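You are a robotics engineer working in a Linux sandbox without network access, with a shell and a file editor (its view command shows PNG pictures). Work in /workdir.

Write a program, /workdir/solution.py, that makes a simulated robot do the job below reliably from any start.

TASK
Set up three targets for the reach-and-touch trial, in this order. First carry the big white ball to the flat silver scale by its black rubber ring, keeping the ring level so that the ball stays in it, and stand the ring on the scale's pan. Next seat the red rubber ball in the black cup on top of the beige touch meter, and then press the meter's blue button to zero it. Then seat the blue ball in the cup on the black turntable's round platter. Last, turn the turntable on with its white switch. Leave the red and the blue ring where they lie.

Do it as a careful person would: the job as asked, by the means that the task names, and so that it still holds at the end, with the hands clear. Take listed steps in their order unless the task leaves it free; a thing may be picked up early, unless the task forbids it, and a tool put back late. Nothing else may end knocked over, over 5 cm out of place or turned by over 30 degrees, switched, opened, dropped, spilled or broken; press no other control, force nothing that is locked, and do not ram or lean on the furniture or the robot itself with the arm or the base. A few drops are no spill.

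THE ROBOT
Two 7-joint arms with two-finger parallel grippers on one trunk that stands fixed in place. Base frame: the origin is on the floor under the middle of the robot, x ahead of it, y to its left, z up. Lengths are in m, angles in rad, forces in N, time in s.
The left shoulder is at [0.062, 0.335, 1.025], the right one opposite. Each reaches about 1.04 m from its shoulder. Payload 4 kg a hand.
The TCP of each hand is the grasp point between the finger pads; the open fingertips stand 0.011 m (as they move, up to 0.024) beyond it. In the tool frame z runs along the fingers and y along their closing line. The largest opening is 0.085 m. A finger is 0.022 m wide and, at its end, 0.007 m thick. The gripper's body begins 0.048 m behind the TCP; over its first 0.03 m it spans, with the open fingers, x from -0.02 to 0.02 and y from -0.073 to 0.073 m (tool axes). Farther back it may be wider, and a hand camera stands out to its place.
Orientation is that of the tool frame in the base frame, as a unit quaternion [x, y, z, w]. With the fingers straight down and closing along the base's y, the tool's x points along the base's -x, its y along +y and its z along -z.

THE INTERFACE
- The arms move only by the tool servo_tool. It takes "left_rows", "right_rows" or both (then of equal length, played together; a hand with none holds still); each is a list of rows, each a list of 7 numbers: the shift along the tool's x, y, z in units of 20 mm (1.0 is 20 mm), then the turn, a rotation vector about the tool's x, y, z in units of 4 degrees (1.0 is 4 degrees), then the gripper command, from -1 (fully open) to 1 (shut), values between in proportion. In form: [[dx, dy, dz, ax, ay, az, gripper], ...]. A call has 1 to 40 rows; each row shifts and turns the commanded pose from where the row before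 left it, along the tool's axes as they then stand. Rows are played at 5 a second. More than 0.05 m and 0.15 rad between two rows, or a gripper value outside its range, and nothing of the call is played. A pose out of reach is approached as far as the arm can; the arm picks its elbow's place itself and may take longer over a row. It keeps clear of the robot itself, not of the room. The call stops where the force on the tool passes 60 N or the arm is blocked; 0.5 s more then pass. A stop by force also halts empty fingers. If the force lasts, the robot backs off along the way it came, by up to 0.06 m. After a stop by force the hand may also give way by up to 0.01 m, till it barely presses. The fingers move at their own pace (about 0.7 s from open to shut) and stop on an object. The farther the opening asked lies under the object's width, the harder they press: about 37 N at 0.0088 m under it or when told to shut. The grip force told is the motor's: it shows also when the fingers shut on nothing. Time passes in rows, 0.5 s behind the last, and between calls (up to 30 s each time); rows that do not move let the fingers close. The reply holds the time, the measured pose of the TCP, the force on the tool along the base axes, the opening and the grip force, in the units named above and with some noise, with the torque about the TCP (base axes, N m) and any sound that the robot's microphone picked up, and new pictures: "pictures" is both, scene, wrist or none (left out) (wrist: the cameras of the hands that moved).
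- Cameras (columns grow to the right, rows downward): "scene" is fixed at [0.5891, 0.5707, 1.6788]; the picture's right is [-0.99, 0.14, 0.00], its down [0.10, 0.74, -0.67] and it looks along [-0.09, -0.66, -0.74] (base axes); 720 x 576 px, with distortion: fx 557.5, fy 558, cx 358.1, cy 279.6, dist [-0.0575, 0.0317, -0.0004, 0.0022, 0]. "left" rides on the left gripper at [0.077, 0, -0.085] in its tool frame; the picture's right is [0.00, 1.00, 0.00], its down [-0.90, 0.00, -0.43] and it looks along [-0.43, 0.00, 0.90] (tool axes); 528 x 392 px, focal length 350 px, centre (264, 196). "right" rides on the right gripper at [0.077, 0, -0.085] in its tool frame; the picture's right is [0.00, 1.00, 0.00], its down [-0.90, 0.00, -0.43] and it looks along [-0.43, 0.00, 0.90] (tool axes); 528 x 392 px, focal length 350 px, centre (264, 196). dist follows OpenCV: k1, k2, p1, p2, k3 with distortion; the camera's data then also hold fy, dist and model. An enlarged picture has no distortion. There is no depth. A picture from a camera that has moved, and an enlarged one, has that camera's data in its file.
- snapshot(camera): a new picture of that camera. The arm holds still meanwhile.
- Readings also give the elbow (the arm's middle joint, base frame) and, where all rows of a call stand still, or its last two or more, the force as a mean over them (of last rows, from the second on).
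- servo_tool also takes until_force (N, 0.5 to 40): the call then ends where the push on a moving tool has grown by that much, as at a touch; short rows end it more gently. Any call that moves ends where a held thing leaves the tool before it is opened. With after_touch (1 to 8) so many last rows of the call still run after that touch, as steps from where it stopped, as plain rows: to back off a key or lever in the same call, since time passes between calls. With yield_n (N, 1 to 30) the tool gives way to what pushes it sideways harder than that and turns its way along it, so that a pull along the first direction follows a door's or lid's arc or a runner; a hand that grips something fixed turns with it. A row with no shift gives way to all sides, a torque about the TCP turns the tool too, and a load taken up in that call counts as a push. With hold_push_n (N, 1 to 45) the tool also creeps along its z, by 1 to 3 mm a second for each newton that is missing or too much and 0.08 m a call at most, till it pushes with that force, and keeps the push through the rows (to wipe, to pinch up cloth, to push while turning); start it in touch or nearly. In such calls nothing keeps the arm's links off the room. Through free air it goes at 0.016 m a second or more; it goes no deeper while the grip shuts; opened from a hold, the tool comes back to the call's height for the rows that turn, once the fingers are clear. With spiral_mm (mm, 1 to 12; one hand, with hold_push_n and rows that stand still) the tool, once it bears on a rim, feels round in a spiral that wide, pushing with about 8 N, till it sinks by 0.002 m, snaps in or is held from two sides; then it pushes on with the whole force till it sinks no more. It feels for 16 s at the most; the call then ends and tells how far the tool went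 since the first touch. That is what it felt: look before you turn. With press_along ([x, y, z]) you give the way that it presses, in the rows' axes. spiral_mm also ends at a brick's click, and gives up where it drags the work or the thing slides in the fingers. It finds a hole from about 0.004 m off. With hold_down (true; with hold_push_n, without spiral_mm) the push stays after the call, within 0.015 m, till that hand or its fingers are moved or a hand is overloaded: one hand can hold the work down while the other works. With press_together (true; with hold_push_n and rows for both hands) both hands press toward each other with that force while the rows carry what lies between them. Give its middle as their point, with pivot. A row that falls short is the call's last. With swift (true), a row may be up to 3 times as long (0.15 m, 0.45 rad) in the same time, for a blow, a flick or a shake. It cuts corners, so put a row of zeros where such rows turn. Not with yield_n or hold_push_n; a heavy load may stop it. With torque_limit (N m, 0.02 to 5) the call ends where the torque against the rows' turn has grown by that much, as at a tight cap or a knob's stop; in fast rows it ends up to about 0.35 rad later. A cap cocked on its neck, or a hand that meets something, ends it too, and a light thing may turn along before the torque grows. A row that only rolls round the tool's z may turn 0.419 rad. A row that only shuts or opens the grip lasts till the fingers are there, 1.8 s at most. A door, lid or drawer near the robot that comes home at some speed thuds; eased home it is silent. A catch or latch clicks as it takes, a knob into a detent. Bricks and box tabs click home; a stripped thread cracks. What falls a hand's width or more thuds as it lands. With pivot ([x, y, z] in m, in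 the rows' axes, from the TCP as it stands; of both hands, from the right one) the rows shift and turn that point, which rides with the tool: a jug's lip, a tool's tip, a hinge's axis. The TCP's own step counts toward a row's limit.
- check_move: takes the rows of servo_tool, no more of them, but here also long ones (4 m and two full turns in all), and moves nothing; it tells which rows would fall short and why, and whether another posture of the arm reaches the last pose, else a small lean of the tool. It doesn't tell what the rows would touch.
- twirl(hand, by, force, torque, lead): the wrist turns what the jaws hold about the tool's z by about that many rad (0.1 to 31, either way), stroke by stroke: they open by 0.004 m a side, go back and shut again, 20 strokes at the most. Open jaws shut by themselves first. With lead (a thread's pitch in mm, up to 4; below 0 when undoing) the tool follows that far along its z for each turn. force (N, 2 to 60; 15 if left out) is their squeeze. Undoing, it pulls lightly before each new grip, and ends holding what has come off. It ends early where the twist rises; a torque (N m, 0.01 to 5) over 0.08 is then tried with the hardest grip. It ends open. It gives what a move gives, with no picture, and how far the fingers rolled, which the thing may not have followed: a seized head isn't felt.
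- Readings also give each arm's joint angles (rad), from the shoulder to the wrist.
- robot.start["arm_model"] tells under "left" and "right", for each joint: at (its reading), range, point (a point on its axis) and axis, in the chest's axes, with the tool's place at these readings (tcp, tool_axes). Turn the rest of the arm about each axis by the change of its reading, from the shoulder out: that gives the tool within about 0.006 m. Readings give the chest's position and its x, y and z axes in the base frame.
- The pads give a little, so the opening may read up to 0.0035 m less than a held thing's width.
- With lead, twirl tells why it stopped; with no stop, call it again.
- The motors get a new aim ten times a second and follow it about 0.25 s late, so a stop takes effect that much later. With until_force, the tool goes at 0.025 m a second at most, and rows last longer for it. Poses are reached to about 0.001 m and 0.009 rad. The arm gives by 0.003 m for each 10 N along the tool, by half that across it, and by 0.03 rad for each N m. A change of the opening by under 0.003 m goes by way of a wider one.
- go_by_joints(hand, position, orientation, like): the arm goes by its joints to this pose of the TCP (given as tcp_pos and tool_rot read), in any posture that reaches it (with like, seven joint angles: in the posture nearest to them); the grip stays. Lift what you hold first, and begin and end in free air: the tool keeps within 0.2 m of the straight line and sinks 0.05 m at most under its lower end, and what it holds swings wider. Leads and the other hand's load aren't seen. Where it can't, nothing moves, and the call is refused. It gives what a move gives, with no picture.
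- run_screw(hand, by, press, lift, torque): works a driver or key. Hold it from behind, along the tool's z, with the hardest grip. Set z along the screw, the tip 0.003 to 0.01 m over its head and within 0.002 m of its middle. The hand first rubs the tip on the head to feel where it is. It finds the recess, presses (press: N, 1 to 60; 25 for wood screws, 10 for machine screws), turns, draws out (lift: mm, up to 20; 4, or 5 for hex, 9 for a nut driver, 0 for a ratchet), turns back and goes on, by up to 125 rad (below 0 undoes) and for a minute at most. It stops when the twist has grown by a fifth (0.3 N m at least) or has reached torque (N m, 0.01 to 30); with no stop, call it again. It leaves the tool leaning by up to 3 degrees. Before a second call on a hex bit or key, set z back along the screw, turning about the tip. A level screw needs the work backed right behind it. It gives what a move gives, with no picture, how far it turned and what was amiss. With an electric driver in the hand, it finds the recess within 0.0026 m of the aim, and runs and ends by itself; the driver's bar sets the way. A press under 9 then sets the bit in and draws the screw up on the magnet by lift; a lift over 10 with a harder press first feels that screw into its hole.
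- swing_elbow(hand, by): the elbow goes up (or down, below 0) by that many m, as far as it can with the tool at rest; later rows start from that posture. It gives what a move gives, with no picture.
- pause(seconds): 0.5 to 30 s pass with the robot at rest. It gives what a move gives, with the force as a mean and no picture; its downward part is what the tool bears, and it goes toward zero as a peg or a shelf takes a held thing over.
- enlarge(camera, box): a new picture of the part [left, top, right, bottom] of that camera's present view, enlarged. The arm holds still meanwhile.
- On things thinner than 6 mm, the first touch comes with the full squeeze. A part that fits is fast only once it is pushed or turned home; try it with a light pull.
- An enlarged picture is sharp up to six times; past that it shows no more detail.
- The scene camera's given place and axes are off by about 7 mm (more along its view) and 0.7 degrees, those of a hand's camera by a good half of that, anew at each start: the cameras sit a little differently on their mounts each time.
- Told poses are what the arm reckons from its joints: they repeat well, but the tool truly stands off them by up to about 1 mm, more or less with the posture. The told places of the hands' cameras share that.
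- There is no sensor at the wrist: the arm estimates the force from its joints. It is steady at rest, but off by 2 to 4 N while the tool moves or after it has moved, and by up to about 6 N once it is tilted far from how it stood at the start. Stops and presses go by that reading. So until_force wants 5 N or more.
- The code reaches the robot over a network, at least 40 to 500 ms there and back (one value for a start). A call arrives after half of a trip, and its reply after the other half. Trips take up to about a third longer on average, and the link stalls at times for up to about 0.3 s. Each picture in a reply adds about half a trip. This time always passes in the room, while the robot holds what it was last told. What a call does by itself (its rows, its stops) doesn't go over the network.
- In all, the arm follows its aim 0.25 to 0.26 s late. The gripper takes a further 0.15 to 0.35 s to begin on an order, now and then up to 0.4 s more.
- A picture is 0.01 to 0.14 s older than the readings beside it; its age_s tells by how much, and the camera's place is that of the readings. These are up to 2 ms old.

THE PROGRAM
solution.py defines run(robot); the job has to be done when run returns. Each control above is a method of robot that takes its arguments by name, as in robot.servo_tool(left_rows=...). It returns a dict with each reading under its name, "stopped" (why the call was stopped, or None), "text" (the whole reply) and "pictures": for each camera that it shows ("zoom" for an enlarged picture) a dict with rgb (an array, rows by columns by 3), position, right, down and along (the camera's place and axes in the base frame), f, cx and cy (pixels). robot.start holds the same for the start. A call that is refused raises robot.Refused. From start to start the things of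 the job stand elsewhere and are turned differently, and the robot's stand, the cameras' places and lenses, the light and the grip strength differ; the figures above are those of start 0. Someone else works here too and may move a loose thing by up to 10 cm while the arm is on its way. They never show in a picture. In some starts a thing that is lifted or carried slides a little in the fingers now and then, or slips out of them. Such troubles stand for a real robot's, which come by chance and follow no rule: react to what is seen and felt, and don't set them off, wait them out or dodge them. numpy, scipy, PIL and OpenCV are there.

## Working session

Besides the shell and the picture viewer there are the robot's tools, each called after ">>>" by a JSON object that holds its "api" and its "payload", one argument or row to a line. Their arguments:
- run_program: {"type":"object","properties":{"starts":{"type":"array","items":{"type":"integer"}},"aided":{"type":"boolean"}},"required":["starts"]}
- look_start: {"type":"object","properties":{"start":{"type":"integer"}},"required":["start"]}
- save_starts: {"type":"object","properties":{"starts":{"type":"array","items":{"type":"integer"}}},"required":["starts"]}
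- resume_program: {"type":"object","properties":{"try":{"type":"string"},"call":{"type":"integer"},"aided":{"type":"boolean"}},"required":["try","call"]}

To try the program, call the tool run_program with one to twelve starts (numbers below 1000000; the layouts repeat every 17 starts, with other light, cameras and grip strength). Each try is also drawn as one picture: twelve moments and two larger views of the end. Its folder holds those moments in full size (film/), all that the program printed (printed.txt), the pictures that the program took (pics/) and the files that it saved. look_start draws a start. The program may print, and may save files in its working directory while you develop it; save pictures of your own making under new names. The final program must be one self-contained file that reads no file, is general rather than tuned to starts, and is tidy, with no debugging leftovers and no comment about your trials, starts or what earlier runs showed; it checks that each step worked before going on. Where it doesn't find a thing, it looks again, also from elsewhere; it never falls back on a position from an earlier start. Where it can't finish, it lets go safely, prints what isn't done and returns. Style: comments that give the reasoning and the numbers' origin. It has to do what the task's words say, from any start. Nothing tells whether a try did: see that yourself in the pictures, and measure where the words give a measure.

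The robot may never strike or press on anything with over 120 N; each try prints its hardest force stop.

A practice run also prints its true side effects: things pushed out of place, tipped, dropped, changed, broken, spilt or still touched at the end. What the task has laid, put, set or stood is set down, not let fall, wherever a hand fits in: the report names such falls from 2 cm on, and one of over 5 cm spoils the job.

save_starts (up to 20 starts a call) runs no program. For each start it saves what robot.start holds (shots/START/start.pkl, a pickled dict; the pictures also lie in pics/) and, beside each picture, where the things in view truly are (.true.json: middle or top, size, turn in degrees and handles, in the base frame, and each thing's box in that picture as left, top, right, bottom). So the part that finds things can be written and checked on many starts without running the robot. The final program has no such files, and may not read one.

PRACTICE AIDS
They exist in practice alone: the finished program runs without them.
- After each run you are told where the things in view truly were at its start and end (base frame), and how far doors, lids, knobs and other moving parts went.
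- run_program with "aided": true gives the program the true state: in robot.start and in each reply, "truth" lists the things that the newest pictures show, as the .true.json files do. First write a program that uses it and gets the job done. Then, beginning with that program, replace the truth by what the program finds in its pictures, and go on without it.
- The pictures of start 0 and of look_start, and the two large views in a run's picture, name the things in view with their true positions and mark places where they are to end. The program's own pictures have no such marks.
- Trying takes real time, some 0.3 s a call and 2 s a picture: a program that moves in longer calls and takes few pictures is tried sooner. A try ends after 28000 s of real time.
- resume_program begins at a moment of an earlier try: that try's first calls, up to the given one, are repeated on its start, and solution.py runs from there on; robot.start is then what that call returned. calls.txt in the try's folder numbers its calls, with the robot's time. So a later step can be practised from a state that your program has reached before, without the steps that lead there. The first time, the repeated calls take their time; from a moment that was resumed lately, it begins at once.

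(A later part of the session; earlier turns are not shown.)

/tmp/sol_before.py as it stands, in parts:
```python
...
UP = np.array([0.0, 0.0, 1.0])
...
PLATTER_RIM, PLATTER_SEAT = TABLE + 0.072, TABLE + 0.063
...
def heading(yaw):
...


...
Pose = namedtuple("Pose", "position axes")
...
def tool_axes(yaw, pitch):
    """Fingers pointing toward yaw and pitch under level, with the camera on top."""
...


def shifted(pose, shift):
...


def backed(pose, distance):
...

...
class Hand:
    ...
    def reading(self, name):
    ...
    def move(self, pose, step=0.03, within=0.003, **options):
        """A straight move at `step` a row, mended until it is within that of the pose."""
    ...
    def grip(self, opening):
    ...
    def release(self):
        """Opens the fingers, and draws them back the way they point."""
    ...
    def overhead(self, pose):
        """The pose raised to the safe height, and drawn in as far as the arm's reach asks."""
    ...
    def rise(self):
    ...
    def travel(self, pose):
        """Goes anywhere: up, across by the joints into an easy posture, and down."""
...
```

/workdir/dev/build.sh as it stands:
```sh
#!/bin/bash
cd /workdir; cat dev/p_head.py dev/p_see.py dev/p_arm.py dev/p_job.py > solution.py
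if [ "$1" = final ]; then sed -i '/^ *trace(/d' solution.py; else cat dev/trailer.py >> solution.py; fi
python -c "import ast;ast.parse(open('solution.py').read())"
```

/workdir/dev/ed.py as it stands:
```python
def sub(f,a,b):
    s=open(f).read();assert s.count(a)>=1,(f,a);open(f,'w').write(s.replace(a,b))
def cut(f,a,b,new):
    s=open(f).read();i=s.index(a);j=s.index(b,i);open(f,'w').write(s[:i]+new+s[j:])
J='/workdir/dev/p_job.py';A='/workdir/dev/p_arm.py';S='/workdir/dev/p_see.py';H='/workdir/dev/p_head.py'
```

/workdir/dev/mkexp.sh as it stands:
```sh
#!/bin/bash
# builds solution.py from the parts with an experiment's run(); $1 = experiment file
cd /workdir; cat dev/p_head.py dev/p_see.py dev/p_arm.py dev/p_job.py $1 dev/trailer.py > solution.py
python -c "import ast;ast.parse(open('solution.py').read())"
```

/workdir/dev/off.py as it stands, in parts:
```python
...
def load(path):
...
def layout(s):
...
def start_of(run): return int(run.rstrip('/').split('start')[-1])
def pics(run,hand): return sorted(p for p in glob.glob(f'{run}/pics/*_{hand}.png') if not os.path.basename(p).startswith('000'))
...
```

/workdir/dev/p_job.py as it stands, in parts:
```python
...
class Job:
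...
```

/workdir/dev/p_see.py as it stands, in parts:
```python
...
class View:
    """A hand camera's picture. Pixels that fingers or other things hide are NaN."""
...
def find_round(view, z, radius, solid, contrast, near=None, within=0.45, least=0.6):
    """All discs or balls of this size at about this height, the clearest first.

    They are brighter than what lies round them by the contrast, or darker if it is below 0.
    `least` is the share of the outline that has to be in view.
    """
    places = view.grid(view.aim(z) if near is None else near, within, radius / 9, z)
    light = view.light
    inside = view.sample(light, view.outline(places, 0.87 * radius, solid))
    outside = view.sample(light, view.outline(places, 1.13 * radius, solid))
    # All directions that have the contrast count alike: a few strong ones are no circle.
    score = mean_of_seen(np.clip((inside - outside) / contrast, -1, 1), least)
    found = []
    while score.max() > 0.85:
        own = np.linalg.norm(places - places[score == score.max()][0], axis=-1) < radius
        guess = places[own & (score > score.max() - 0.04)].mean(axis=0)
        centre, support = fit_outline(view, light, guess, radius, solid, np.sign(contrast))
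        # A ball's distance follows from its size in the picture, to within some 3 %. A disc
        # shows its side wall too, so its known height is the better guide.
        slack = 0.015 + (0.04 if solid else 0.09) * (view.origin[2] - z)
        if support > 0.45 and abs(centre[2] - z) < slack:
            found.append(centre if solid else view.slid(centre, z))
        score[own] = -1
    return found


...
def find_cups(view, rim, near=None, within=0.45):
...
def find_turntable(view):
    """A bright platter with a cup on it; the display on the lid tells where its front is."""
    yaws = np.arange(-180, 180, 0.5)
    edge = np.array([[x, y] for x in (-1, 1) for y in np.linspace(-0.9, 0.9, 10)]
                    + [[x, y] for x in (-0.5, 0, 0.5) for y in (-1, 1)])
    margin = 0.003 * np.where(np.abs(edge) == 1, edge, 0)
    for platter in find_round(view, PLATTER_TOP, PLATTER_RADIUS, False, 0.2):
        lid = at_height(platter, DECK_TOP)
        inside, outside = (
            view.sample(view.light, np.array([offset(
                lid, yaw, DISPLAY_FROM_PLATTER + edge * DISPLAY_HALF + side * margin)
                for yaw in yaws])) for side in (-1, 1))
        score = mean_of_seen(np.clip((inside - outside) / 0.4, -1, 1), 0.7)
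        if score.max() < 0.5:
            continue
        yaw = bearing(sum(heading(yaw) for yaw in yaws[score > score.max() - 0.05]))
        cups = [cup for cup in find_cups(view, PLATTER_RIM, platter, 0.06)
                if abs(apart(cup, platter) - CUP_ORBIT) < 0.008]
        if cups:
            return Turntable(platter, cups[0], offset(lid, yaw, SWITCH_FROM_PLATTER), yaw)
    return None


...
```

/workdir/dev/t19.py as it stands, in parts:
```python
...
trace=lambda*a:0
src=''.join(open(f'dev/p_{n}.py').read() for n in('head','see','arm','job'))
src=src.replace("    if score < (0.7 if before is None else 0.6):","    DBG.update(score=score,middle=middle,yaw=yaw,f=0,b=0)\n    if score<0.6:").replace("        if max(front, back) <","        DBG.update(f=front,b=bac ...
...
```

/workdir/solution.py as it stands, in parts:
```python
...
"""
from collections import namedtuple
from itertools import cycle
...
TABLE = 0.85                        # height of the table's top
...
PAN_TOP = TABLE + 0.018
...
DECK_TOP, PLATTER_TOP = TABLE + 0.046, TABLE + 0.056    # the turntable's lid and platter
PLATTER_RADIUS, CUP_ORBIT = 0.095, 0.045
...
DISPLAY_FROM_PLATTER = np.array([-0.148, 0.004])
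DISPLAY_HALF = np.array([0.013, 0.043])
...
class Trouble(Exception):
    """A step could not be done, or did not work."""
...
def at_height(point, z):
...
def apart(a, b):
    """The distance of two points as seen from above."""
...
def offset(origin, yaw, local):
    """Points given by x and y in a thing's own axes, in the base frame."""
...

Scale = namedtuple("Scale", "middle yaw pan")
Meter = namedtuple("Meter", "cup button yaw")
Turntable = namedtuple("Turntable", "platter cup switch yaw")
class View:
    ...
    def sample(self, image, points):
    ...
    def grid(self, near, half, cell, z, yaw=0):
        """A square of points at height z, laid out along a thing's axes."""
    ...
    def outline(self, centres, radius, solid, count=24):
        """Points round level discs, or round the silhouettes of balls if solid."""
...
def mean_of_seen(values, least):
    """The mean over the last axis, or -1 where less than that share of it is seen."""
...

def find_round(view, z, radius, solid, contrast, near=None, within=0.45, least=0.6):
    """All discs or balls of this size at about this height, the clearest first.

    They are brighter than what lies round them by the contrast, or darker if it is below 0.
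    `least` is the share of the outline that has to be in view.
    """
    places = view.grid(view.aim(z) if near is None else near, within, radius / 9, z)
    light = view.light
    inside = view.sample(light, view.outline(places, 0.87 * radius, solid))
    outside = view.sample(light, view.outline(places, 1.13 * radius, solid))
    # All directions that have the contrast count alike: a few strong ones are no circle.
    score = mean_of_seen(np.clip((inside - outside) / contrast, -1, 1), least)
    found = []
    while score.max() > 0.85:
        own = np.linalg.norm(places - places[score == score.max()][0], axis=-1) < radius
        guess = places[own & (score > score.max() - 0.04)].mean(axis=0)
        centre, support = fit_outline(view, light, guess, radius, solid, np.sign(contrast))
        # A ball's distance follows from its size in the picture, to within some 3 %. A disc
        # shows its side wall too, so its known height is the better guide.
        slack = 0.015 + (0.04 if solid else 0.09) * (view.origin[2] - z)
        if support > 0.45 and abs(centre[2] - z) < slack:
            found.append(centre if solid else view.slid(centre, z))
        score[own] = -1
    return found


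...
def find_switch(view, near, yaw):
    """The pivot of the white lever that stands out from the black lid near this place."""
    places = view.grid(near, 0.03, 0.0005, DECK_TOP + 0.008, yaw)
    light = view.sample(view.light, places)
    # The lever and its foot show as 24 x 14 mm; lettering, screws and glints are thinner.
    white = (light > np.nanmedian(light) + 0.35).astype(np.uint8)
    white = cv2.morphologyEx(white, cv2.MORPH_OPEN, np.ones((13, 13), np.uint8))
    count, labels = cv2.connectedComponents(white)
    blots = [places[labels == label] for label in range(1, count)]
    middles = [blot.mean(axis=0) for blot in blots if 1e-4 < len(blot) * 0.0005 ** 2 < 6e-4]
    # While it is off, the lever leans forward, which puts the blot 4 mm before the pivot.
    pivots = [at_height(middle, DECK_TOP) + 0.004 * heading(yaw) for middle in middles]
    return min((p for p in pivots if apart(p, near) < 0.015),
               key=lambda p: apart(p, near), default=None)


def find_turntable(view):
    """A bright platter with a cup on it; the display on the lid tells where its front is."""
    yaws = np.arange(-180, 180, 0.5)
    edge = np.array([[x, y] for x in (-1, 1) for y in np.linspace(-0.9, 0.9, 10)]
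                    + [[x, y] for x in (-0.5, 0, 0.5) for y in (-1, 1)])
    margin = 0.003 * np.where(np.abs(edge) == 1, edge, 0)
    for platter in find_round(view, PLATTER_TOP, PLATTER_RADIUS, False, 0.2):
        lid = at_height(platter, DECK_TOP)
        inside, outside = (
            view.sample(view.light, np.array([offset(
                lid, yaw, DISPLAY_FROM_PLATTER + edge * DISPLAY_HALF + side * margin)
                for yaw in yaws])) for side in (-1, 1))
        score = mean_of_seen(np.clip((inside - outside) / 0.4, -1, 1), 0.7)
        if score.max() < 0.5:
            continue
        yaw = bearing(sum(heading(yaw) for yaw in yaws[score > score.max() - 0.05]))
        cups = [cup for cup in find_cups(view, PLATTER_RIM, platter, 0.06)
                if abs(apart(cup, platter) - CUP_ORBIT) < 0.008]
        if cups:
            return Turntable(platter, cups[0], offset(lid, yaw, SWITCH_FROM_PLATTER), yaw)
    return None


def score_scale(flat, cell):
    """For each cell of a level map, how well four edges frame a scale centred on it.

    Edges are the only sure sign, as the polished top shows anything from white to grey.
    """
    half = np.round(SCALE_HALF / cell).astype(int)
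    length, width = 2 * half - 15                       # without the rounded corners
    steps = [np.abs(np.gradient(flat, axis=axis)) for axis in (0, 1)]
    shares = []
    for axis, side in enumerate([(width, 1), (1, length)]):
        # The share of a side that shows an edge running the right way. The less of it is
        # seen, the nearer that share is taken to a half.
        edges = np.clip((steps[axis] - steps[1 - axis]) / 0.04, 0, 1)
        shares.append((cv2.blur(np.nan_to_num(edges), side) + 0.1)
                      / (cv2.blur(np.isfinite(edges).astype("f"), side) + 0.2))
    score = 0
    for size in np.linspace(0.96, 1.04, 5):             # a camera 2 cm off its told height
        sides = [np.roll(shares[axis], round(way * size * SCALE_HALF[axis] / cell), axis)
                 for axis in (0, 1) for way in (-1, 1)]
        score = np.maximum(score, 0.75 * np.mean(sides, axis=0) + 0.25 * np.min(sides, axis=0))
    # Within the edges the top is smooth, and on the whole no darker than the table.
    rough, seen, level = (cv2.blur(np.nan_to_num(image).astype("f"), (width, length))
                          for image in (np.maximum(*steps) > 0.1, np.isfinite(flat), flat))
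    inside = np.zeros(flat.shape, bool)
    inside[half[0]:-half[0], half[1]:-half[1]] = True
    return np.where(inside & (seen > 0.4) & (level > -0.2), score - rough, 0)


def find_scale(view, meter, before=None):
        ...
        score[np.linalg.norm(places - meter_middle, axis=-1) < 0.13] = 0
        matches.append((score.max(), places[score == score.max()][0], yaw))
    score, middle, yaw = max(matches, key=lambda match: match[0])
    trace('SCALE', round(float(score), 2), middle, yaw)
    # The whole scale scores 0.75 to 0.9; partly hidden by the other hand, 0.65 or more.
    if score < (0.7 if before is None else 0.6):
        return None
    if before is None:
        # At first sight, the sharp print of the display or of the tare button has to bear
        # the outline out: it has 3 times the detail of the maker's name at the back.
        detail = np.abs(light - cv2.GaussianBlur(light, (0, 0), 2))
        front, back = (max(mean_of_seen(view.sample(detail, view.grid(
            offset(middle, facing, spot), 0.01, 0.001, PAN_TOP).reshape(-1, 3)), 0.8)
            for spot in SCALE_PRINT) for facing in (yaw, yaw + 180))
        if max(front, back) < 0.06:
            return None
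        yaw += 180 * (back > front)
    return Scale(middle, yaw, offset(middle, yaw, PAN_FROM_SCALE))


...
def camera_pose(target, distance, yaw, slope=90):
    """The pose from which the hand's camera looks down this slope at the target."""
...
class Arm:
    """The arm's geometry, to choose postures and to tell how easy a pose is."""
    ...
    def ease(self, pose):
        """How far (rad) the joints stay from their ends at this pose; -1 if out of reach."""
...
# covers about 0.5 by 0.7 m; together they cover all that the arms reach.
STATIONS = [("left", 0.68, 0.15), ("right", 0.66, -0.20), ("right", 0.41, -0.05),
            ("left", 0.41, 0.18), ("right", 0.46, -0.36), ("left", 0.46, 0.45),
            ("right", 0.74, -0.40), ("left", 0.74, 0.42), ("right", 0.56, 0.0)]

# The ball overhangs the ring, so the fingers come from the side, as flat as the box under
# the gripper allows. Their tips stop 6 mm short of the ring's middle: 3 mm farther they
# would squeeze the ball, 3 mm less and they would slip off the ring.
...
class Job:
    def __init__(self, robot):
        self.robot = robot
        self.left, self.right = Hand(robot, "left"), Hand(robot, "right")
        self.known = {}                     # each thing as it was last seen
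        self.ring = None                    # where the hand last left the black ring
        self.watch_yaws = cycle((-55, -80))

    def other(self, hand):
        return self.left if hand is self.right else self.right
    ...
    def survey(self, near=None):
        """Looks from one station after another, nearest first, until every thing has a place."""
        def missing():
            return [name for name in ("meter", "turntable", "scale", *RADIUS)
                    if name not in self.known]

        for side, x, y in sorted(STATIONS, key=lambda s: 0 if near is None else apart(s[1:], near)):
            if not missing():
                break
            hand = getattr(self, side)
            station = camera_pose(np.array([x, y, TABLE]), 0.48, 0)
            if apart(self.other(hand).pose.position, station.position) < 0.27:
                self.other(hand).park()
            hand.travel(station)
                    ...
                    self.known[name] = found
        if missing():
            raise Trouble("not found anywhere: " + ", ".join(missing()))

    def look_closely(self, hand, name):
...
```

```bash
cd /workdir && python - <<'E'
exec(open('dev/ed.py').read())
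sub(S,'''def find_round(view, z, radius, solid, contrast, near=None, within=0.45, least=0.6):''',
'''def find_round(view, z, radius, solid, contrast, near=None, within=0.45, least=0.6, clear=0.85):''')
sub(S,'''    `least` is the share of the outline that has to be in view.
''','''    `least` of the outline has to be in view, and `clear` of that has to show the contrast.
''')
sub(S,'    while score.max() > 0.85:','    while score.max() > clear:')
cut(S,'''    for platter in find_round(view, PLATTER_TOP''','''        if score.max() < 0.5:''','''    # The cup takes up or hides as much as a quarter of the platter's outline.
    for platter in find_round(view, PLATTER_TOP, PLATTER_RADIUS, False, 0.2, clear=0.65):
        lid, light, score = at_height(platter, DECK_TOP), view.light, -1
        for size in SIZES:
            inside, outside = (view.sample(light, np.array([offset(
                lid, yaw, size * DISPLAY_FROM_PLATTER + edge * DISPLAY_HALF + side * margin)
                for yaw in yaws])) for side in (-1, 1))
            score = np.maximum(score, mean_of_seen(np.clip((inside - outside) / 0.4, -1, 1), 0.7))
''')
sub(S,'''    for size in np.linspace(0.96, 1.04, 5):             # a camera 2 cm off its told height
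''','''    for size in SIZES:
''')
sub(S,'''
Scale = namedtuple(''','''# How large a thing may seem, to a camera that is up to 2 cm off its told height.
SIZES = np.linspace(0.96, 1.04, 5)

Scale = namedtuple(''')
sub(S,'apart(p, near) < 0.015),','apart(p, near) < 0.02),')
cut(S,'''        # At first sight, the sharp print''','''        yaw += 180''','''        # The front is the end with the sharp print of the display and the tare button. That
        # has a detail of 0.1, or half of it in glare. The maker's name at the back has up to
        # 0.04, which is also granted to an end that isn't in view.
        detail = np.abs(light - cv2.GaussianBlur(light, (0, 0), 2))
        front, back = (max(mean_of_seen(view.sample(detail, view.grid(
            offset(middle, facing, spot), 0.01, 0.001, PAN_TOP).reshape(-1, 3)), 0.8)
            for spot in SCALE_PRINT) for facing in (yaw, yaw + 180))
        lesser = min(front, back) if min(front, back) >= 0 else 0.04
        if max(front, back) < max(0.045, 1.5 * lesser):
            return None
''')
sub(J,'("right", 0.66, -0.20)','("right", 0.65, -0.16)')
sub(J,'''("right", 0.56, 0.0)]
''','''("right", 0.56, 0.0)]
# After a round that has missed something they all move, and glare and fingers with them.
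STATION_SHIFTS = [(0, 0), (-0.06, 0.04), (0.03, -0.07), (0.04, 0.07), (-0.05, -0.05)]
''')
sub(J,'''        self.watch_yaws = cycle((-55, -80))
''','''        self.watch_yaws = cycle((-55, -80))
        self.station_shifts = deque(STATION_SHIFTS)
''')
sub(H,'from collections import namedtuple','from collections import deque, namedtuple')
sub(J,'''            station = camera_pose(np.array([x, y, TABLE]), 0.48, 0)
''','''            station = camera_pose(at_height(np.add((x, y), self.station_shifts[0]), TABLE), 0.48, 0)
''')
sub(J,'''        if missing():
            raise Trouble("not found anywhere''','''        if missing():
            self.station_shifts.rotate(-1)
            raise Trouble("not found anywhere''')
E
dev/build.sh final
cat > dev/t20.py <<'E'
import sys,pickle;sys.path[:0]=['.','dev']
import numpy as np
from solution import *
for s in (0,5,9):
    st=pickle.load(open(f'shots/{s}/start.pkl','rb'))
    for side,x,y in STATIONS:
        a=Arm(st,side)
        print(s,side,x,y,[round(float(a.ease(camera_pose(at_height(np.add((x,y),d),TABLE),0.48,0))),2) for d in STATION_SHIFTS])
E
python dev/t20.py | head -9; python dev/t18.py 010 016 020 | grep platter | grep -v "003_left.* T |"
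```

```text
0 left 0.68 0.15 [0.46, 0.61, 0.05, 0.36, 0.51]
0 right 0.65 -0.16 [0.55, 0.57, 0.57, 0.25, 0.65]
0 right 0.41 -0.05 [0.5, 0.41, 0.62, 0.41, 0.57]
0 left 0.41 0.18 [0.66, 0.61, 0.61, 0.71, 0.6]
0 right 0.46 -0.36 [0.71, 0.66, 0.7, 0.73, 0.65]
0 left 0.46 0.45 [0.67, 0.6, 0.72, 0.67, 0.65]
0 right 0.74 -0.4 [0.28, 0.62, -1.0, -0.08, 0.51]
0 left 0.74 0.42 [0.26, 0.54, 0.06, -1.0, 0.57]
0 right 0.56 0.0 [0.43, 0.39, 0.51, 0.02, 0.51]
010_start105/023_left      | platter 0.83 cup 1.0 --
010_start105/025_right     | platter 0.97 cup 1.0 T | mcup 1.0 btn 1 M | white 1.0 W
010_start107/022_left      | platter 0.97 cup 1.0 --
010_start107/025_right     | platter 1.0 cup 0.99 T | mcup 1.0 btn 1 M | white 1.0 W
010_start111/022_left      | platter 0.9 cup 1.0 --
010_start111/024_right     | platter 1.0 cup 1.0 T | mcup 1.0 btn 1 M | white 1.0 W
016_start116/022_left      | platter 0.78 cup 1.0 --
016_start116/025_right     | platter 0.07 cup 0.99 -- | mcup 1.0 btn 1 M | white 1.0 W
016_start122/022_left      | platter 0.9 cup 1.0 --
016_start122/024_right     | platter 0.16 cup 1.0 -- | mcup 1.0 btn 1 M | white 1.0 W
016_start124/022_left      | platter 0.71 cup 0.99 --
016_start124/025_right     | platter 0.36 cup 1.0 -- | mcup 1.0 btn 1 M | white 1.0 W
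020_start201/022_left      | platter 0.82 cup 1.0 --
020_start207/022_left      | platter 0.84 cup 1.0 --
020_start207/025_right     | platter 0.03 cup 1.0 -- | mcup 1.0 btn 1 M | white 1.0 W
020_start208/025_left      | platter 1.0 cup 0.99 --
020_start208/028_right     | platter 0.99 cup 1.0 T | mcup 1.0 btn 1 M
020_start209/022_left      | platter 0.75 cup 1.0 --
020_start209/025_right     | platter 0.31 cup 1.0 -- | mcup 1.0 btn 1 M | white 1.0 W
020_start210/023_left      | platter 0.9 cup 1.0 --
```

```bash
cd /workdir && sed -i 's/^STATION_SHIFTS = .*/STATION_SHIFTS = [(0, 0), (-0.06, 0.04), (-0.02, -0.06), (-0.02, 0.06), (-0.07, -0.04)]/' dev/p_job.py && dev/build.sh final && python dev/t20.py | head -9; cat > dev/t17.py <<'E'
import sys,time,warnings,pickle;sys.path.insert(0,'dev')
from off import *
src=''.join(open(f'dev/p_{n}.py').read() for n in('head','see','arm','job'))
src=src.replace("        if score.max() < 0.5:\n","        print('   platter',platter,score.max())\n        if score.max() < 0.5:\n").replace("        if cups:\n            return Turn","        print('   cups',cups,find_cups(view, PLATTER_RIM, platter, 0.06))\n        if cups:\n            return Turn")
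src=src.replace("        if support > 0.45 and abs(centre[2] - z) < slack:","        print('     round',radius,score.max(),guess,centre,support,slack)\n        if support > 0.45 and abs(centre[2] - z) < slack:")
trace=lambda*a:0
exec(src)
for p in ('runs/020_start210/pics/023_left.png','runs/020_start208/pics/025_left.png','runs/010_start107/pics/022_left.png','runs/020_start210/pics/003_left.png'):
    run=p.split('/pics')[0];L=layout(start_of(run));print(p,L['platter'],L['cup'])
    bal=np.median(load(pics(run,'left')[0])['rgb'][:238].reshape(-1,3),axis=0).astype('f')+4
    print(find_turntable(View(load(p),bal,np.zeros(6))))
E
python dev/t17.py
```

```text
0 left 0.68 0.15 [0.46, 0.61, 0.42, 0.59, 0.54]
0 right 0.65 -0.16 [0.55, 0.57, 0.63, 0.51, 0.66]
0 right 0.41 -0.05 [0.5, 0.41, 0.6, 0.4, 0.55]
0 left 0.41 0.18 [0.66, 0.61, 0.61, 0.66, 0.59]
0 right 0.46 -0.36 [0.71, 0.66, 0.67, 0.7, 0.63]
0 left 0.46 0.45 [0.67, 0.6, 0.68, 0.63, 0.63]
0 right 0.74 -0.4 [0.28, 0.62, 0.33, 0.43, 0.61]
0 left 0.74 0.42 [0.26, 0.54, 0.43, 0.29, 0.63]
0 right 0.56 0.0 [0.43, 0.39, 0.52, 0.34, 0.5]
runs/020_start210/pics/023_left.png [0.825 0.24  0.906] [0.825 0.195 0.914]
     round 0.095 0.8333333333333334 [0.8235 0.2438 0.906 ] [0.8235 0.2422 0.8936] 0.9722222222222222 0.052871999999999995
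   platter [0.8212 0.2473 0.906 ] 0.2530956818507268
None
runs/020_start208/pics/025_left.png [0.775 0.19  0.906] [0.775 0.145 0.914]
     round 0.095 1.0 [0.7778 0.1949 0.906 ] [0.7751 0.1944 0.8997] 0.953125 0.053187
   platter [0.7746 0.1976 0.906 ] 0.31241460946890026
None
runs/010_start107/pics/022_left.png [0.725 0.24  0.906] [0.725 0.195 0.914]
     round 0.095 0.7522245513068305 [0.7281 0.2288 0.906 ] [0.7235 0.2389 0.906 ] 0.9636363636363636 0.05316
   platter [0.7235 0.2389 0.906 ] 0.23976705624507025
None
runs/020_start210/pics/003_left.png [0.825 0.24  0.906] [0.825 0.195 0.914]
     round 0.095 0.8605323064894903 [0.8204 0.2444 0.906 ] [0.8236 0.243  0.895 ] 1.0 0.05286299999999999
   platter [0.8199 0.2407 0.906 ] 1.0
     round 0.0395 1.0 [0.8192 0.196  0.922 ] [0.8225 0.1977 0.9112] 1.0 0.051423
     round 0.0395 1.0 [0.8192 0.196  0.922 ] [0.8225 0.1977 0.9112] 1.0 0.051423
   cups [array([0.8188, 0.1964, 0.922 ])] [array([0.8188, 0.1964, 0.922 ])]
Turntable(platter=array([0.8199, 0.2407, 0.906 ]), cup=array([0.8188, 0.1964, 0.922 ]), switch=array([0.6723, 0.3213, 0.896 ]), yaw=np.float64(-0.25))
```

```bash
cd /workdir && cat > dev/x5.py <<'E'

def run(robot):
    job = Job(robot); hand = job.right
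    B = [np.array([0.708, -0.166, 0.9])]
    def ball():
        r = robot.snapshot(camera='scene')
        for t in r.get('truth') or []:
            if t['name'] == 'white ball': B[0] = np.array(t['centre']); B[1:] = [t['yaw'], t.get('tilt')]
        return B[0]
    def rel(tag):
        b = ball(); print('X', tag, 'ball', b, B[1:], 'in tool', ((b - hand.pose.position) @ hand.pose.axes * 1000).round(1), hand.reading('width'), hand.reading('grasp_force'))
    hand.release(); hand.rise()
    yaw = 95
    for n, (pitch, x, z, opening) in enumerate([(26, 0.0383, 0.002, 0.082), (26, 0.0383, 0.002, 0.079), (26, 0.0365, 0.002, 0.082), (26, 0.0383, 0.002, 0.072), (36, 0.0373, 0.002, 0.081)]):
        axes = tool_axes(yaw, pitch)
        pose = Pose(ball() - axes @ [x, 0, z], axes)
        if n == 0: hand.travel(hand.overhead(backed(pose, 0.05)))
        hand.move(backed(pose, 0.05))
        hand.move(shifted(pose, 0.002 * UP - 0.012 * heading(yaw)), within=0.001)
        hand.move(pose, 0.004, within=0.001)
        print('X ====', pitch, x, z, opening, pose.position)
        rel('in'); hand.grip(opening); rel('shut')
        try:
            hand.move(shifted(pose, 0.008 * UP), 0.004); rel('up8')
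            hand.reply = robot.pause(seconds=4); rel('wait')
        except Trouble as t: print('X', t)
        hand.move(pose, 0.004); hand.release(); rel('end')
E
dev/mkexp.sh dev/x5.py
```

```text
(no output)
```

>>> {"api": "resume_program", "payload": {
  "try": "020_start200",
  "call": 39,
  "aided": true
}}

```text
start 200: the program ran to its end; ended at 188 s after 83 calls; force stops 0; side effects: ball ring was dropped, not set down; rubber ball ring was let fall 6 cm into its place; picture: runs/023_start200/film.png
truly, at the start (base frame, m): rubber ball ring middle [0.71, -0.27, 0.857], turned -90.0 degrees; bench scale pan top [0.419, -0.02, 0.868], turned -90.0 degrees; red ball middle [0.52, -0.23, 0.88], turned -90.0 degrees; touch meter seat top [0.76, -0.02, 0.917], turned -90.0 degrees; zero button middle [0.629, -0.065, 0.909], slid to -0.0 (shut 0.0, open 0.004); blue ball middle [0.48, 0.23, 0.878], turned -90.0 degrees; turntable cup top [0.775, 0.195, 0.914], turned -90.0 degrees; turntable switch middle [0.622, 0.32, 0.905], turned to -25.0 degrees (shut -25.0, open 25.0); rubber ball ring middle [0.48, 0.23, 0.857], turned -90.0 degrees; bench scale tare button middle [0.315, -0.075, 0.869], slid to -0.0 (shut 0.0, open 0.002); rubber ball ring middle [0.52, -0.23, 0.857], turned -90.0 degrees; bench scale middle [0.401, -0.02, 0.859], turned -90.0 degrees; speed dial middle [0.628, 0.17, 0.91], turned to -50.0 degrees (shut -50.0, open 50.0); touch meter switch middle [0.633, 0.028, 0.91], turned to 25.0 degrees (shut -25.0, open 25.0); white ball middle [0.71, -0.27, 0.902], turned -90.0 degrees; touch probe middle [0.391, 0.489, 0.86], turned -90.0 degrees
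truly, at the end (base frame, m): rubber ball ring middle [0.659, -0.248, 0.857], turned -97.0 degrees; bench scale pan top [0.419, -0.02, 0.868], turned -90.0 degrees; red ball middle [0.52, -0.23, 0.88], turned -90.0 degrees; touch meter seat top [0.76, -0.02, 0.917], turned -90.0 degrees; zero button middle [0.629, -0.065, 0.909], slid to -0.0 (shut 0.0, open 0.004); blue ball middle [0.48, 0.23, 0.878], turned -90.0 degrees; turntable cup top [0.775, 0.195, 0.914], turned -90.0 degrees; turntable switch middle [0.622, 0.32, 0.905], turned to -25.0 degrees (shut -25.0, open 25.0); white ball middle [0.702, -0.145, 0.9], turned 63.0 degrees; touch meter cup middle [0.76, -0.02, 0.92], slid to 0.0 (shut -0.001, open 0.006); rubber ball ring middle [0.52, -0.23, 0.857], turned -90.0 degrees; touch meter switch middle [0.633, 0.028, 0.91], turned to 25.0 degrees (shut -25.0, open 25.0); touch meter cord middle [0.945, -0.025, 0.859]; lens cap middle [0.92, 0.055, 0.902], turned -88.0 degrees; camera lens middle [0.92, 0.055, 0.877], turned -88.0 degrees; bench scale middle [0.401, -0.02, 0.859], turned -90.0 degrees
truly, parts that move: zero button slides from 0 (shut) to 4 (open) mm: -0 at the start, -0 to -0 on the way, -0 at the end; turntable switch turns from -25 (shut) to 25 (open) degrees: -25 at the start, -25 to -25 on the way, -25 at the end; bench scale tare button slides from 0 (shut) to 2 (open) mm: -0 at the start, -0 to -0 on the way, -0 at the end; speed dial turns from -50 (shut) to 50 (open) degrees: -50 at the start, -50 to -50 on the way, -50 at the end; touch meter switch turns from -25 (shut) to 25 (open) degrees: 25 at the start, 25 to 25 on the way, 25 at the end; touch meter cup slides from -1 (shut) to 6 (open) mm: 0 at the start, 0 to 0 on the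 way, 0 at the end
```

```bash
cd /workdir && d=$(ls -d runs/* | tail -1); echo $d; grep -E "^X|  > " $d/log.txt | cut -c1-170
```

```text
runs/023_start200
X ==== 26 0.0383 0.002 0.082 [ 0.7066 -0.1845  0.8665]
X in ball [ 0.706 -0.159  0.9  ] [55.0, 141] in tool [41.2  1.7  6.4] 0.0863 2.5
X shut ball [ 0.705 -0.145  0.9  ] [60.0, 153] in tool [47.6  2.7 18.1] 0.0844 4.4
X up8 ball [ 0.705 -0.145  0.9  ] [60.0, 153] in tool [39.1  1.4 24.6] 0.0823 0.0
X wait ball [ 0.705 -0.145  0.9  ] [60.0, 153] in tool [39.4  1.6 24.6] 0.0823 0.1
X end ball [ 0.705 -0.145  0.9  ] [60.0, 153] in tool [47.6  2.5 66.4] 0.0853 0.1
X ==== 26 0.0383 0.002 0.079 [ 0.7066 -0.1635  0.8665]
X in ball [ 0.704 -0.145  0.9  ] [61.0, 152] in tool [37.8 -0.3  1.7] 0.0853 0.1
X shut ball [ 0.704 -0.145  0.903] [62.0, 154] in tool [41.3 -0.3 -0.1] 0.0796 0.1
X up8 ball [ 0.705 -0.144  0.911] [63.0, 156] in tool [40.5 -0.5  1.9] 0.0796 0.1
X wait ball [ 0.705 -0.144  0.911] [62.0, 156] in tool [40.7 -0.5  1.7] 0.0796 0.3
X end ball [ 0.704 -0.145  0.9  ] [63.0, 156] in tool [38.8 -1.2 47. ] 0.0853 0.1
X ==== 26 0.0365 0.002 0.082 [ 0.7056 -0.1627  0.8681]
X in ball [ 0.703 -0.145  0.9  ] [64.0, 155] in tool [36.8 -0.5  2.6] 0.0857 0.2
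X shut ball [ 0.703 -0.145  0.9  ] [64.0, 155] in tool [37.1 -1.   3.7] 0.084 6.3
     > stopped in row 3 (right hand): the held thing left the tool; the commanded pose is now the measured one
X the right hand was stopped: stopped in row 3 (right hand): the held thing left the tool; the commanded pose is now the measured one
X end ball [ 0.703 -0.145  0.9  ] [67.0, 155] in tool [36.6 -1.  46.9] 0.0853 0.0
X ==== 26 0.0383 0.002 0.072 [ 0.7046 -0.1635  0.8665]
X in ball [ 0.703 -0.145  0.9  ] [67.0, 155] in tool [37.6  0.   1.9] 0.0853 0.1
X shut ball [ 0.702 -0.145  0.908] [69.0, 152] in tool [45.2 -0.8 -1.4] 0.0725 1.3
X up8 ball [ 0.702 -0.143  0.914] [69.0, 151] in tool [45.4 -0.1  0.6] 0.0725 0.0
X wait ball [ 0.702 -0.143  0.914] [69.0, 151] in tool [45.2 -0.1  0.6] 0.0725 0.1
X end ball [ 0.703 -0.145  0.9  ] [70.0, 146] in tool [37.5 -0.8 47.5] 0.0853 0.0
X ==== 36 0.0373 0.002 0.081 [ 0.7051 -0.1685  0.871 ]
X in ball [ 0.703 -0.145  0.9  ] [69.0, 147] in tool [37.1 -0.6  1.9] 0.0853 0.1
X shut ball [ 0.703 -0.145  0.903] [70.0, 147] in tool [39.9 -0.4 -0. ] 0.0817 0.7
X up8 ball [ 0.703 -0.144  0.91 ] [69.0, 142] in tool [39.9 -0.2  2.9] 0.0817 1.1
X wait ball [ 0.703 -0.144  0.909] [69.0, 143] in tool [39.3 -0.1  3.1] 0.0817 1.1
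X end ball [ 0.702 -0.145  0.9  ] [63.0, 124] in tool [36.5 -0.8 46.9] 0.0853 0.0
```

```bash
cd /workdir && cat > dev/x5.py <<'E'

def run(robot):
    job = Job(robot); hand = job.right
    B = [np.array([0.708, -0.166, 0.9])]
    def ball():
        r = robot.snapshot(camera='scene')
        for t in r.get('truth') or []:
            if t['name'] == 'white ball': B[0] = np.array(t['centre']); B[1:] = [t['yaw'], t.get('tilt')]
        return B[0]
    def rel(tag):
        b = ball(); print('X', tag, 'ball', b, B[1:], 'in tool', ((b - hand.pose.position) @ hand.pose.axes * 1000).round(1), hand.reading('width'), hand.reading('grasp_force'))
    yaw = 85
    for n, (pitch, x, z, opening) in enumerate([(26, 0.0383, 0.002, 0.072), (26, 0.0383, 0.002, 0.079), (26, 0.0383, 0.002, 0.072), (26, 0.0383, 0.002, 0.064)]):
        axes = tool_axes(yaw, pitch)
        pose = Pose(ball() - axes @ [x, 0, z], axes)
        hand.move(backed(pose, 0.05))
        hand.move(shifted(pose, 0.002 * UP - 0.012 * heading(yaw)), within=0.001)
        hand.move(pose, 0.004, within=0.001)
        print('X ====', pitch, x, z, opening, pose.position)
        rel('in'); hand.grip(opening); rel('shut')
        try:
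            hand.move(shifted(pose, 0.008 * UP), 0.004); rel('up8')
            if n == 0:
                pose = shifted(pose, np.array([0.04, -0.04, 0]))
                hand.move(shifted(pose, 0.008 * UP), 0.004); rel('back')
            hand.reply = robot.pause(seconds=4); rel('wait')
        except Trouble as t: print('X', t)
        hand.move(pose, 0.004); hand.release(); hand.reply = robot.pause(seconds=4); rel('end')
E
dev/mkexp.sh dev/x5.py
```

```text
(no output)
```

>>> {"api": "resume_program", "payload": {
  "try": "023_start200",
  "call": 83,
  "aided": true
}}

```text
start 200: the program ran to its end; ended at 151 s after 5 calls; force stops 0; side effects: ball ring is still touched; ball ring was dropped, not set down; rubber ball ring was let fall 6 cm into its place; picture: runs/024_start200/film.png
truly, at the start (base frame, m): rubber ball ring middle [0.71, -0.27, 0.857], turned -90.0 degrees; bench scale pan top [0.419, -0.02, 0.868], turned -90.0 degrees; red ball middle [0.52, -0.23, 0.88], turned -90.0 degrees; touch meter seat top [0.76, -0.02, 0.917], turned -90.0 degrees; zero button middle [0.629, -0.065, 0.909], slid to -0.0 (shut 0.0, open 0.004); blue ball middle [0.48, 0.23, 0.878], turned -90.0 degrees; turntable cup top [0.775, 0.195, 0.914], turned -90.0 degrees; turntable switch middle [0.622, 0.32, 0.905], turned to -25.0 degrees (shut -25.0, open 25.0); rubber ball ring middle [0.48, 0.23, 0.857], turned -90.0 degrees; bench scale tare button middle [0.315, -0.075, 0.869], slid to -0.0 (shut 0.0, open 0.002); rubber ball ring middle [0.52, -0.23, 0.857], turned -90.0 degrees; bench scale middle [0.401, -0.02, 0.859], turned -90.0 degrees; speed dial middle [0.628, 0.17, 0.91], turned to -50.0 degrees (shut -50.0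, open 50.0); touch meter switch middle [0.633, 0.028, 0.91], turned to 25.0 degrees (shut -25.0, open 25.0); white ball middle [0.71, -0.27, 0.902], turned -90.0 degrees; touch probe middle [0.391, 0.489, 0.86], turned -90.0 degrees
truly, at the end (base frame, m): rubber ball ring middle [0.659, -0.244, 0.856], turned -99.0 degrees; bench scale pan top [0.419, -0.02, 0.868], turned -90.0 degrees; red ball middle [0.52, -0.23, 0.88], turned -90.0 degrees; touch meter seat top [0.76, -0.02, 0.917], turned -90.0 degrees; zero button middle [0.629, -0.065, 0.909], slid to -0.0 (shut 0.0, open 0.004); blue ball middle [0.48, 0.23, 0.878], turned -90.0 degrees; turntable cup top [0.775, 0.195, 0.914], turned -90.0 degrees; turntable switch middle [0.622, 0.32, 0.905], turned to -25.0 degrees (shut -25.0, open 25.0); white ball middle [0.705, -0.145, 0.9], turned 51.0 degrees; touch meter cup middle [0.76, -0.02, 0.92], slid to 0.0 (shut -0.001, open 0.006); rubber ball ring middle [0.52, -0.23, 0.857], turned -90.0 degrees; touch meter switch middle [0.633, 0.028, 0.91], turned to 25.0 degrees (shut -25.0, open 25.0); touch meter cord middle [0.945, -0.025, 0.859]; camera lens middle [0.92, 0.055, 0.877], turned -88.0 degrees; lens cap middle [0.92, 0.055, 0.902], turned -88.0 degrees; bench scale middle [0.401, -0.02, 0.859], turned -90.0 degrees
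truly, parts that move: zero button slides from 0 (shut) to 4 (open) mm: -0 at the start, -0 to -0 on the way, -0 at the end; turntable switch turns from -25 (shut) to 25 (open) degrees: -25 at the start, -25 to -25 on the way, -25 at the end; bench scale tare button slides from 0 (shut) to 2 (open) mm: -0 at the start, -0 to -0 on the way, -0 at the end; speed dial turns from -50 (shut) to 50 (open) degrees: -50 at the start, -50 to -50 on the way, -50 at the end; touch meter switch turns from -25 (shut) to 25 (open) degrees: 25 at the start, 25 to 25 on the way, 25 at the end; touch meter cup slides from -1 (shut) to 6 (open) mm: 0 at the start, 0 to 0 on the way, 0 at the end
Traceback (most recent call last):
  File "solution.py", line 1320, in run
    try: _run(Spy())
         ~~~~^^^^^^^
  File "solution.py", line 1272, in run
    hand.move(shifted(pose, 0.002 * UP - 0.012 * heading(yaw)), within=0.001)
    ~~~~~~~~~^^^^^^^^^^^^^^^^^^^^^^^^^^^^^^^^^^^^^^^^^^^^^^^^^^^^^^^^^^^^^^^^
  File "solution.py", line 599, in move
    raise Trouble(f"the {self.side} hand stays {miss:.3f} m off its aim")
<run_path>.Trouble: the right hand stays 0.004 m off its aim
```

```bash
cd /workdir && d=$(ls -d runs/* | tail -1); echo $d; grep -E "^X|  > " $d/log.txt | cut -c1-170; head -3 runs/023_start200/calls.txt; tail -2 runs/023_start200/calls.txt; head -5 $d/log.txt | cut -c1-150
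```

```text
runs/024_start200
1 10.3 s go_by_joints
2 10.4 s snapshot
3 20.4 s go_by_joints
121 187.3 s servo_tool
122 187.4 s snapshot
  1 snapshot scene
  2 servo r t148.2 p[0.6969, -0.2073, 0.8893] w0.0853 g0.0 F[1.9, 1.4, -1.4] q[-0.61, 1.33, -0.99, 1.06, -0.18, 1.09, 1.76]
      truth white ball [ 0.703 -0.145  0.9  ] -> [ 0.7   -0.158  0.9  ]
  3 servo r t149.3 p[0.7023, -0.1765, 0.8719] w0.0853 g0.1 F[0.5, -1.2, 5.2] q[-0.56, 1.35, -0.98, 1.08, -0.18, 1.02, 1.76]
      truth white ball [ 0.7   -0.158  0.9  ] -> [ 0.705 -0.145  0.9  ]
```

```bash
cd /workdir && sed -i 's/yaw = 85/yaw = 97/' dev/x5.py && dev/mkexp.sh dev/x5.py
```

```text
(no output)
```

>>> {"api": "resume_program", "payload": {
  "try": "023_start200",
  "call": 122,
  "aided": true
}}

```text
start 200: the program ran to its end; ended at 206 s after 16 calls; force stops 0; side effects: ball ring was dropped, not set down; rubber ball ring was let fall 6 cm into its place; picture: runs/025_start200/film.png
truly, at the start (base frame, m): rubber ball ring middle [0.71, -0.27, 0.857], turned -90.0 degrees; bench scale pan top [0.419, -0.02, 0.868], turned -90.0 degrees; red ball middle [0.52, -0.23, 0.88], turned -90.0 degrees; touch meter seat top [0.76, -0.02, 0.917], turned -90.0 degrees; zero button middle [0.629, -0.065, 0.909], slid to -0.0 (shut 0.0, open 0.004); blue ball middle [0.48, 0.23, 0.878], turned -90.0 degrees; turntable cup top [0.775, 0.195, 0.914], turned -90.0 degrees; turntable switch middle [0.622, 0.32, 0.905], turned to -25.0 degrees (shut -25.0, open 25.0); rubber ball ring middle [0.48, 0.23, 0.857], turned -90.0 degrees; bench scale tare button middle [0.315, -0.075, 0.869], slid to -0.0 (shut 0.0, open 0.002); rubber ball ring middle [0.52, -0.23, 0.857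], turned -90.0 degrees; bench scale middle [0.401, -0.02, 0.859], turned -90.0 degrees; speed dial middle [0.628, 0.17, 0.91], turned to -50.0 degrees (shut -50.0, open 50.0); touch meter switch middle [0.633, 0.028, 0.91], turned to 25.0 degrees (shut -25.0, open 25.0); white ball middle [0.71, -0.27, 0.902], turned -90.0 degrees; touch probe middle [0.391, 0.489, 0.86], turned -90.0 degrees
truly, at the end (base frame, m): rubber ball ring middle [0.659, -0.248, 0.857], turned -97.0 degrees; bench scale pan top [0.419, -0.02, 0.868], turned -90.0 degrees; red ball middle [0.52, -0.23, 0.88], turned -90.0 degrees; touch meter seat top [0.76, -0.02, 0.917], turned -90.0 degrees; zero button middle [0.629, -0.065, 0.909], slid to -0.0 (shut 0.0, open 0.004); blue ball middle [0.48, 0.23, 0.878], turned -90.0 degrees; turntable cup top [0.775, 0.195, 0.914], turned -90.0 degrees; turntable switch middle [0.622, 0.32, 0.905], turned to -25.0 degrees (shut -25.0, open 25.0); white ball middle [0.725, -0.145, 0.9], turned 10.0 degrees; touch meter cup middle [0.76, -0.02, 0.92], slid to 0.0 (shut -0.001, open 0.006); rubber ball ring middle [0.52, -0.23, 0.857], turned -90.0 degrees; touch meter switch middle [0.633, 0.028, 0.91], turned to 25.0 degrees (shut -25.0, open 25.0); touch meter cord middle [0.945, -0.025, 0.859]; camera lens middle [0.92, 0.055, 0.877], turned -88.0 degrees; lens cap middle [0.92, 0.055, 0.902], turned -88.0 degrees; bench scale middle [0.401, -0.02, 0.859], turned -90.0 degrees
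truly, parts that move: zero button slides from 0 (shut) to 4 (open) mm: -0 at the start, -0 to -0 on the way, -0 at the end; turntable switch turns from -25 (shut) to 25 (open) degrees: -25 at the start, -25 to -25 on the way, -25 at the end; bench scale tare button slides from 0 (shut) to 2 (open) mm: -0 at the start, -0 to -0 on the way, -0 at the end; speed dial turns from -50 (shut) to 50 (open) degrees: -50 at the start, -50 to -50 on the way, -50 at the end; touch meter switch turns from -25 (shut) to 25 (open) degrees: 25 at the start, 25 to 25 on the way, 25 at the end; touch meter cup slides from -1 (shut) to 6 (open) mm: 0 at the start, 0 to 0 on the way, 0 at the end
Traceback (most recent call last):
  File "solution.py", line 1320, in run
    try: _run(Spy())
         ~~~~^^^^^^^
  File "solution.py", line 1283, in run
    hand.move(pose, 0.004); hand.release(); hand.reply = robot.pause(seconds=4); rel('end')
                            ~~~~~~~~~~~~^^
  File "solution.py", line 622, in release
    self.move(backed(self.pose, WITHDRAW), 0.01)
    ~~~~~~~~~^^^^^^^^^^^^^^^^^^^^^^^^^^^^^^^^^^^
  File "solution.py", line 594, in move
    raise Trouble(f"the {self.side} hand was stopped: {stopped}")
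<run_path>.Trouble: the right hand was stopped: the pose is out of reach
```

```bash
cd /workdir && d=$(ls -d runs/* | tail -1); echo $d; grep -E "^X|  > " $d/log.txt | cut -c1-170
```

```text
runs/025_start200
X ==== 26 0.0383 0.002 0.072 [ 0.7043 -0.1634  0.8665]
X in ball [ 0.701 -0.145  0.9  ] [63.0, 123] in tool [38.4 -1.4  2.7] 0.0853 0.0
X shut ball [ 0.702 -0.145  0.908] [64.0, 124] in tool [45.5 -0.4 -0.6] 0.0725 0.5
X up8 ball [ 0.701 -0.143  0.915] [63.0, 122] in tool [45.7 -0.3  0.4] 0.0725 0.4
X back ball [ 0.725 -0.145  0.9  ] [10.0, 83] in tool [ 49.3 -12.6  43.4] 0.0725 0.0
X wait ball [ 0.725 -0.145  0.9  ] [10.0, 83] in tool [ 49.4 -12.4  42.7] 0.0725 0.1
     > right hand out of reach, approached as far as the arm can: row 2 (row 2: joint 4 at its end (1 is at the shoulder); short by 0.01 m and 0.0 rad)
```

```bash
cd /workdir && dev/build.sh
```

```text
(no output)
```

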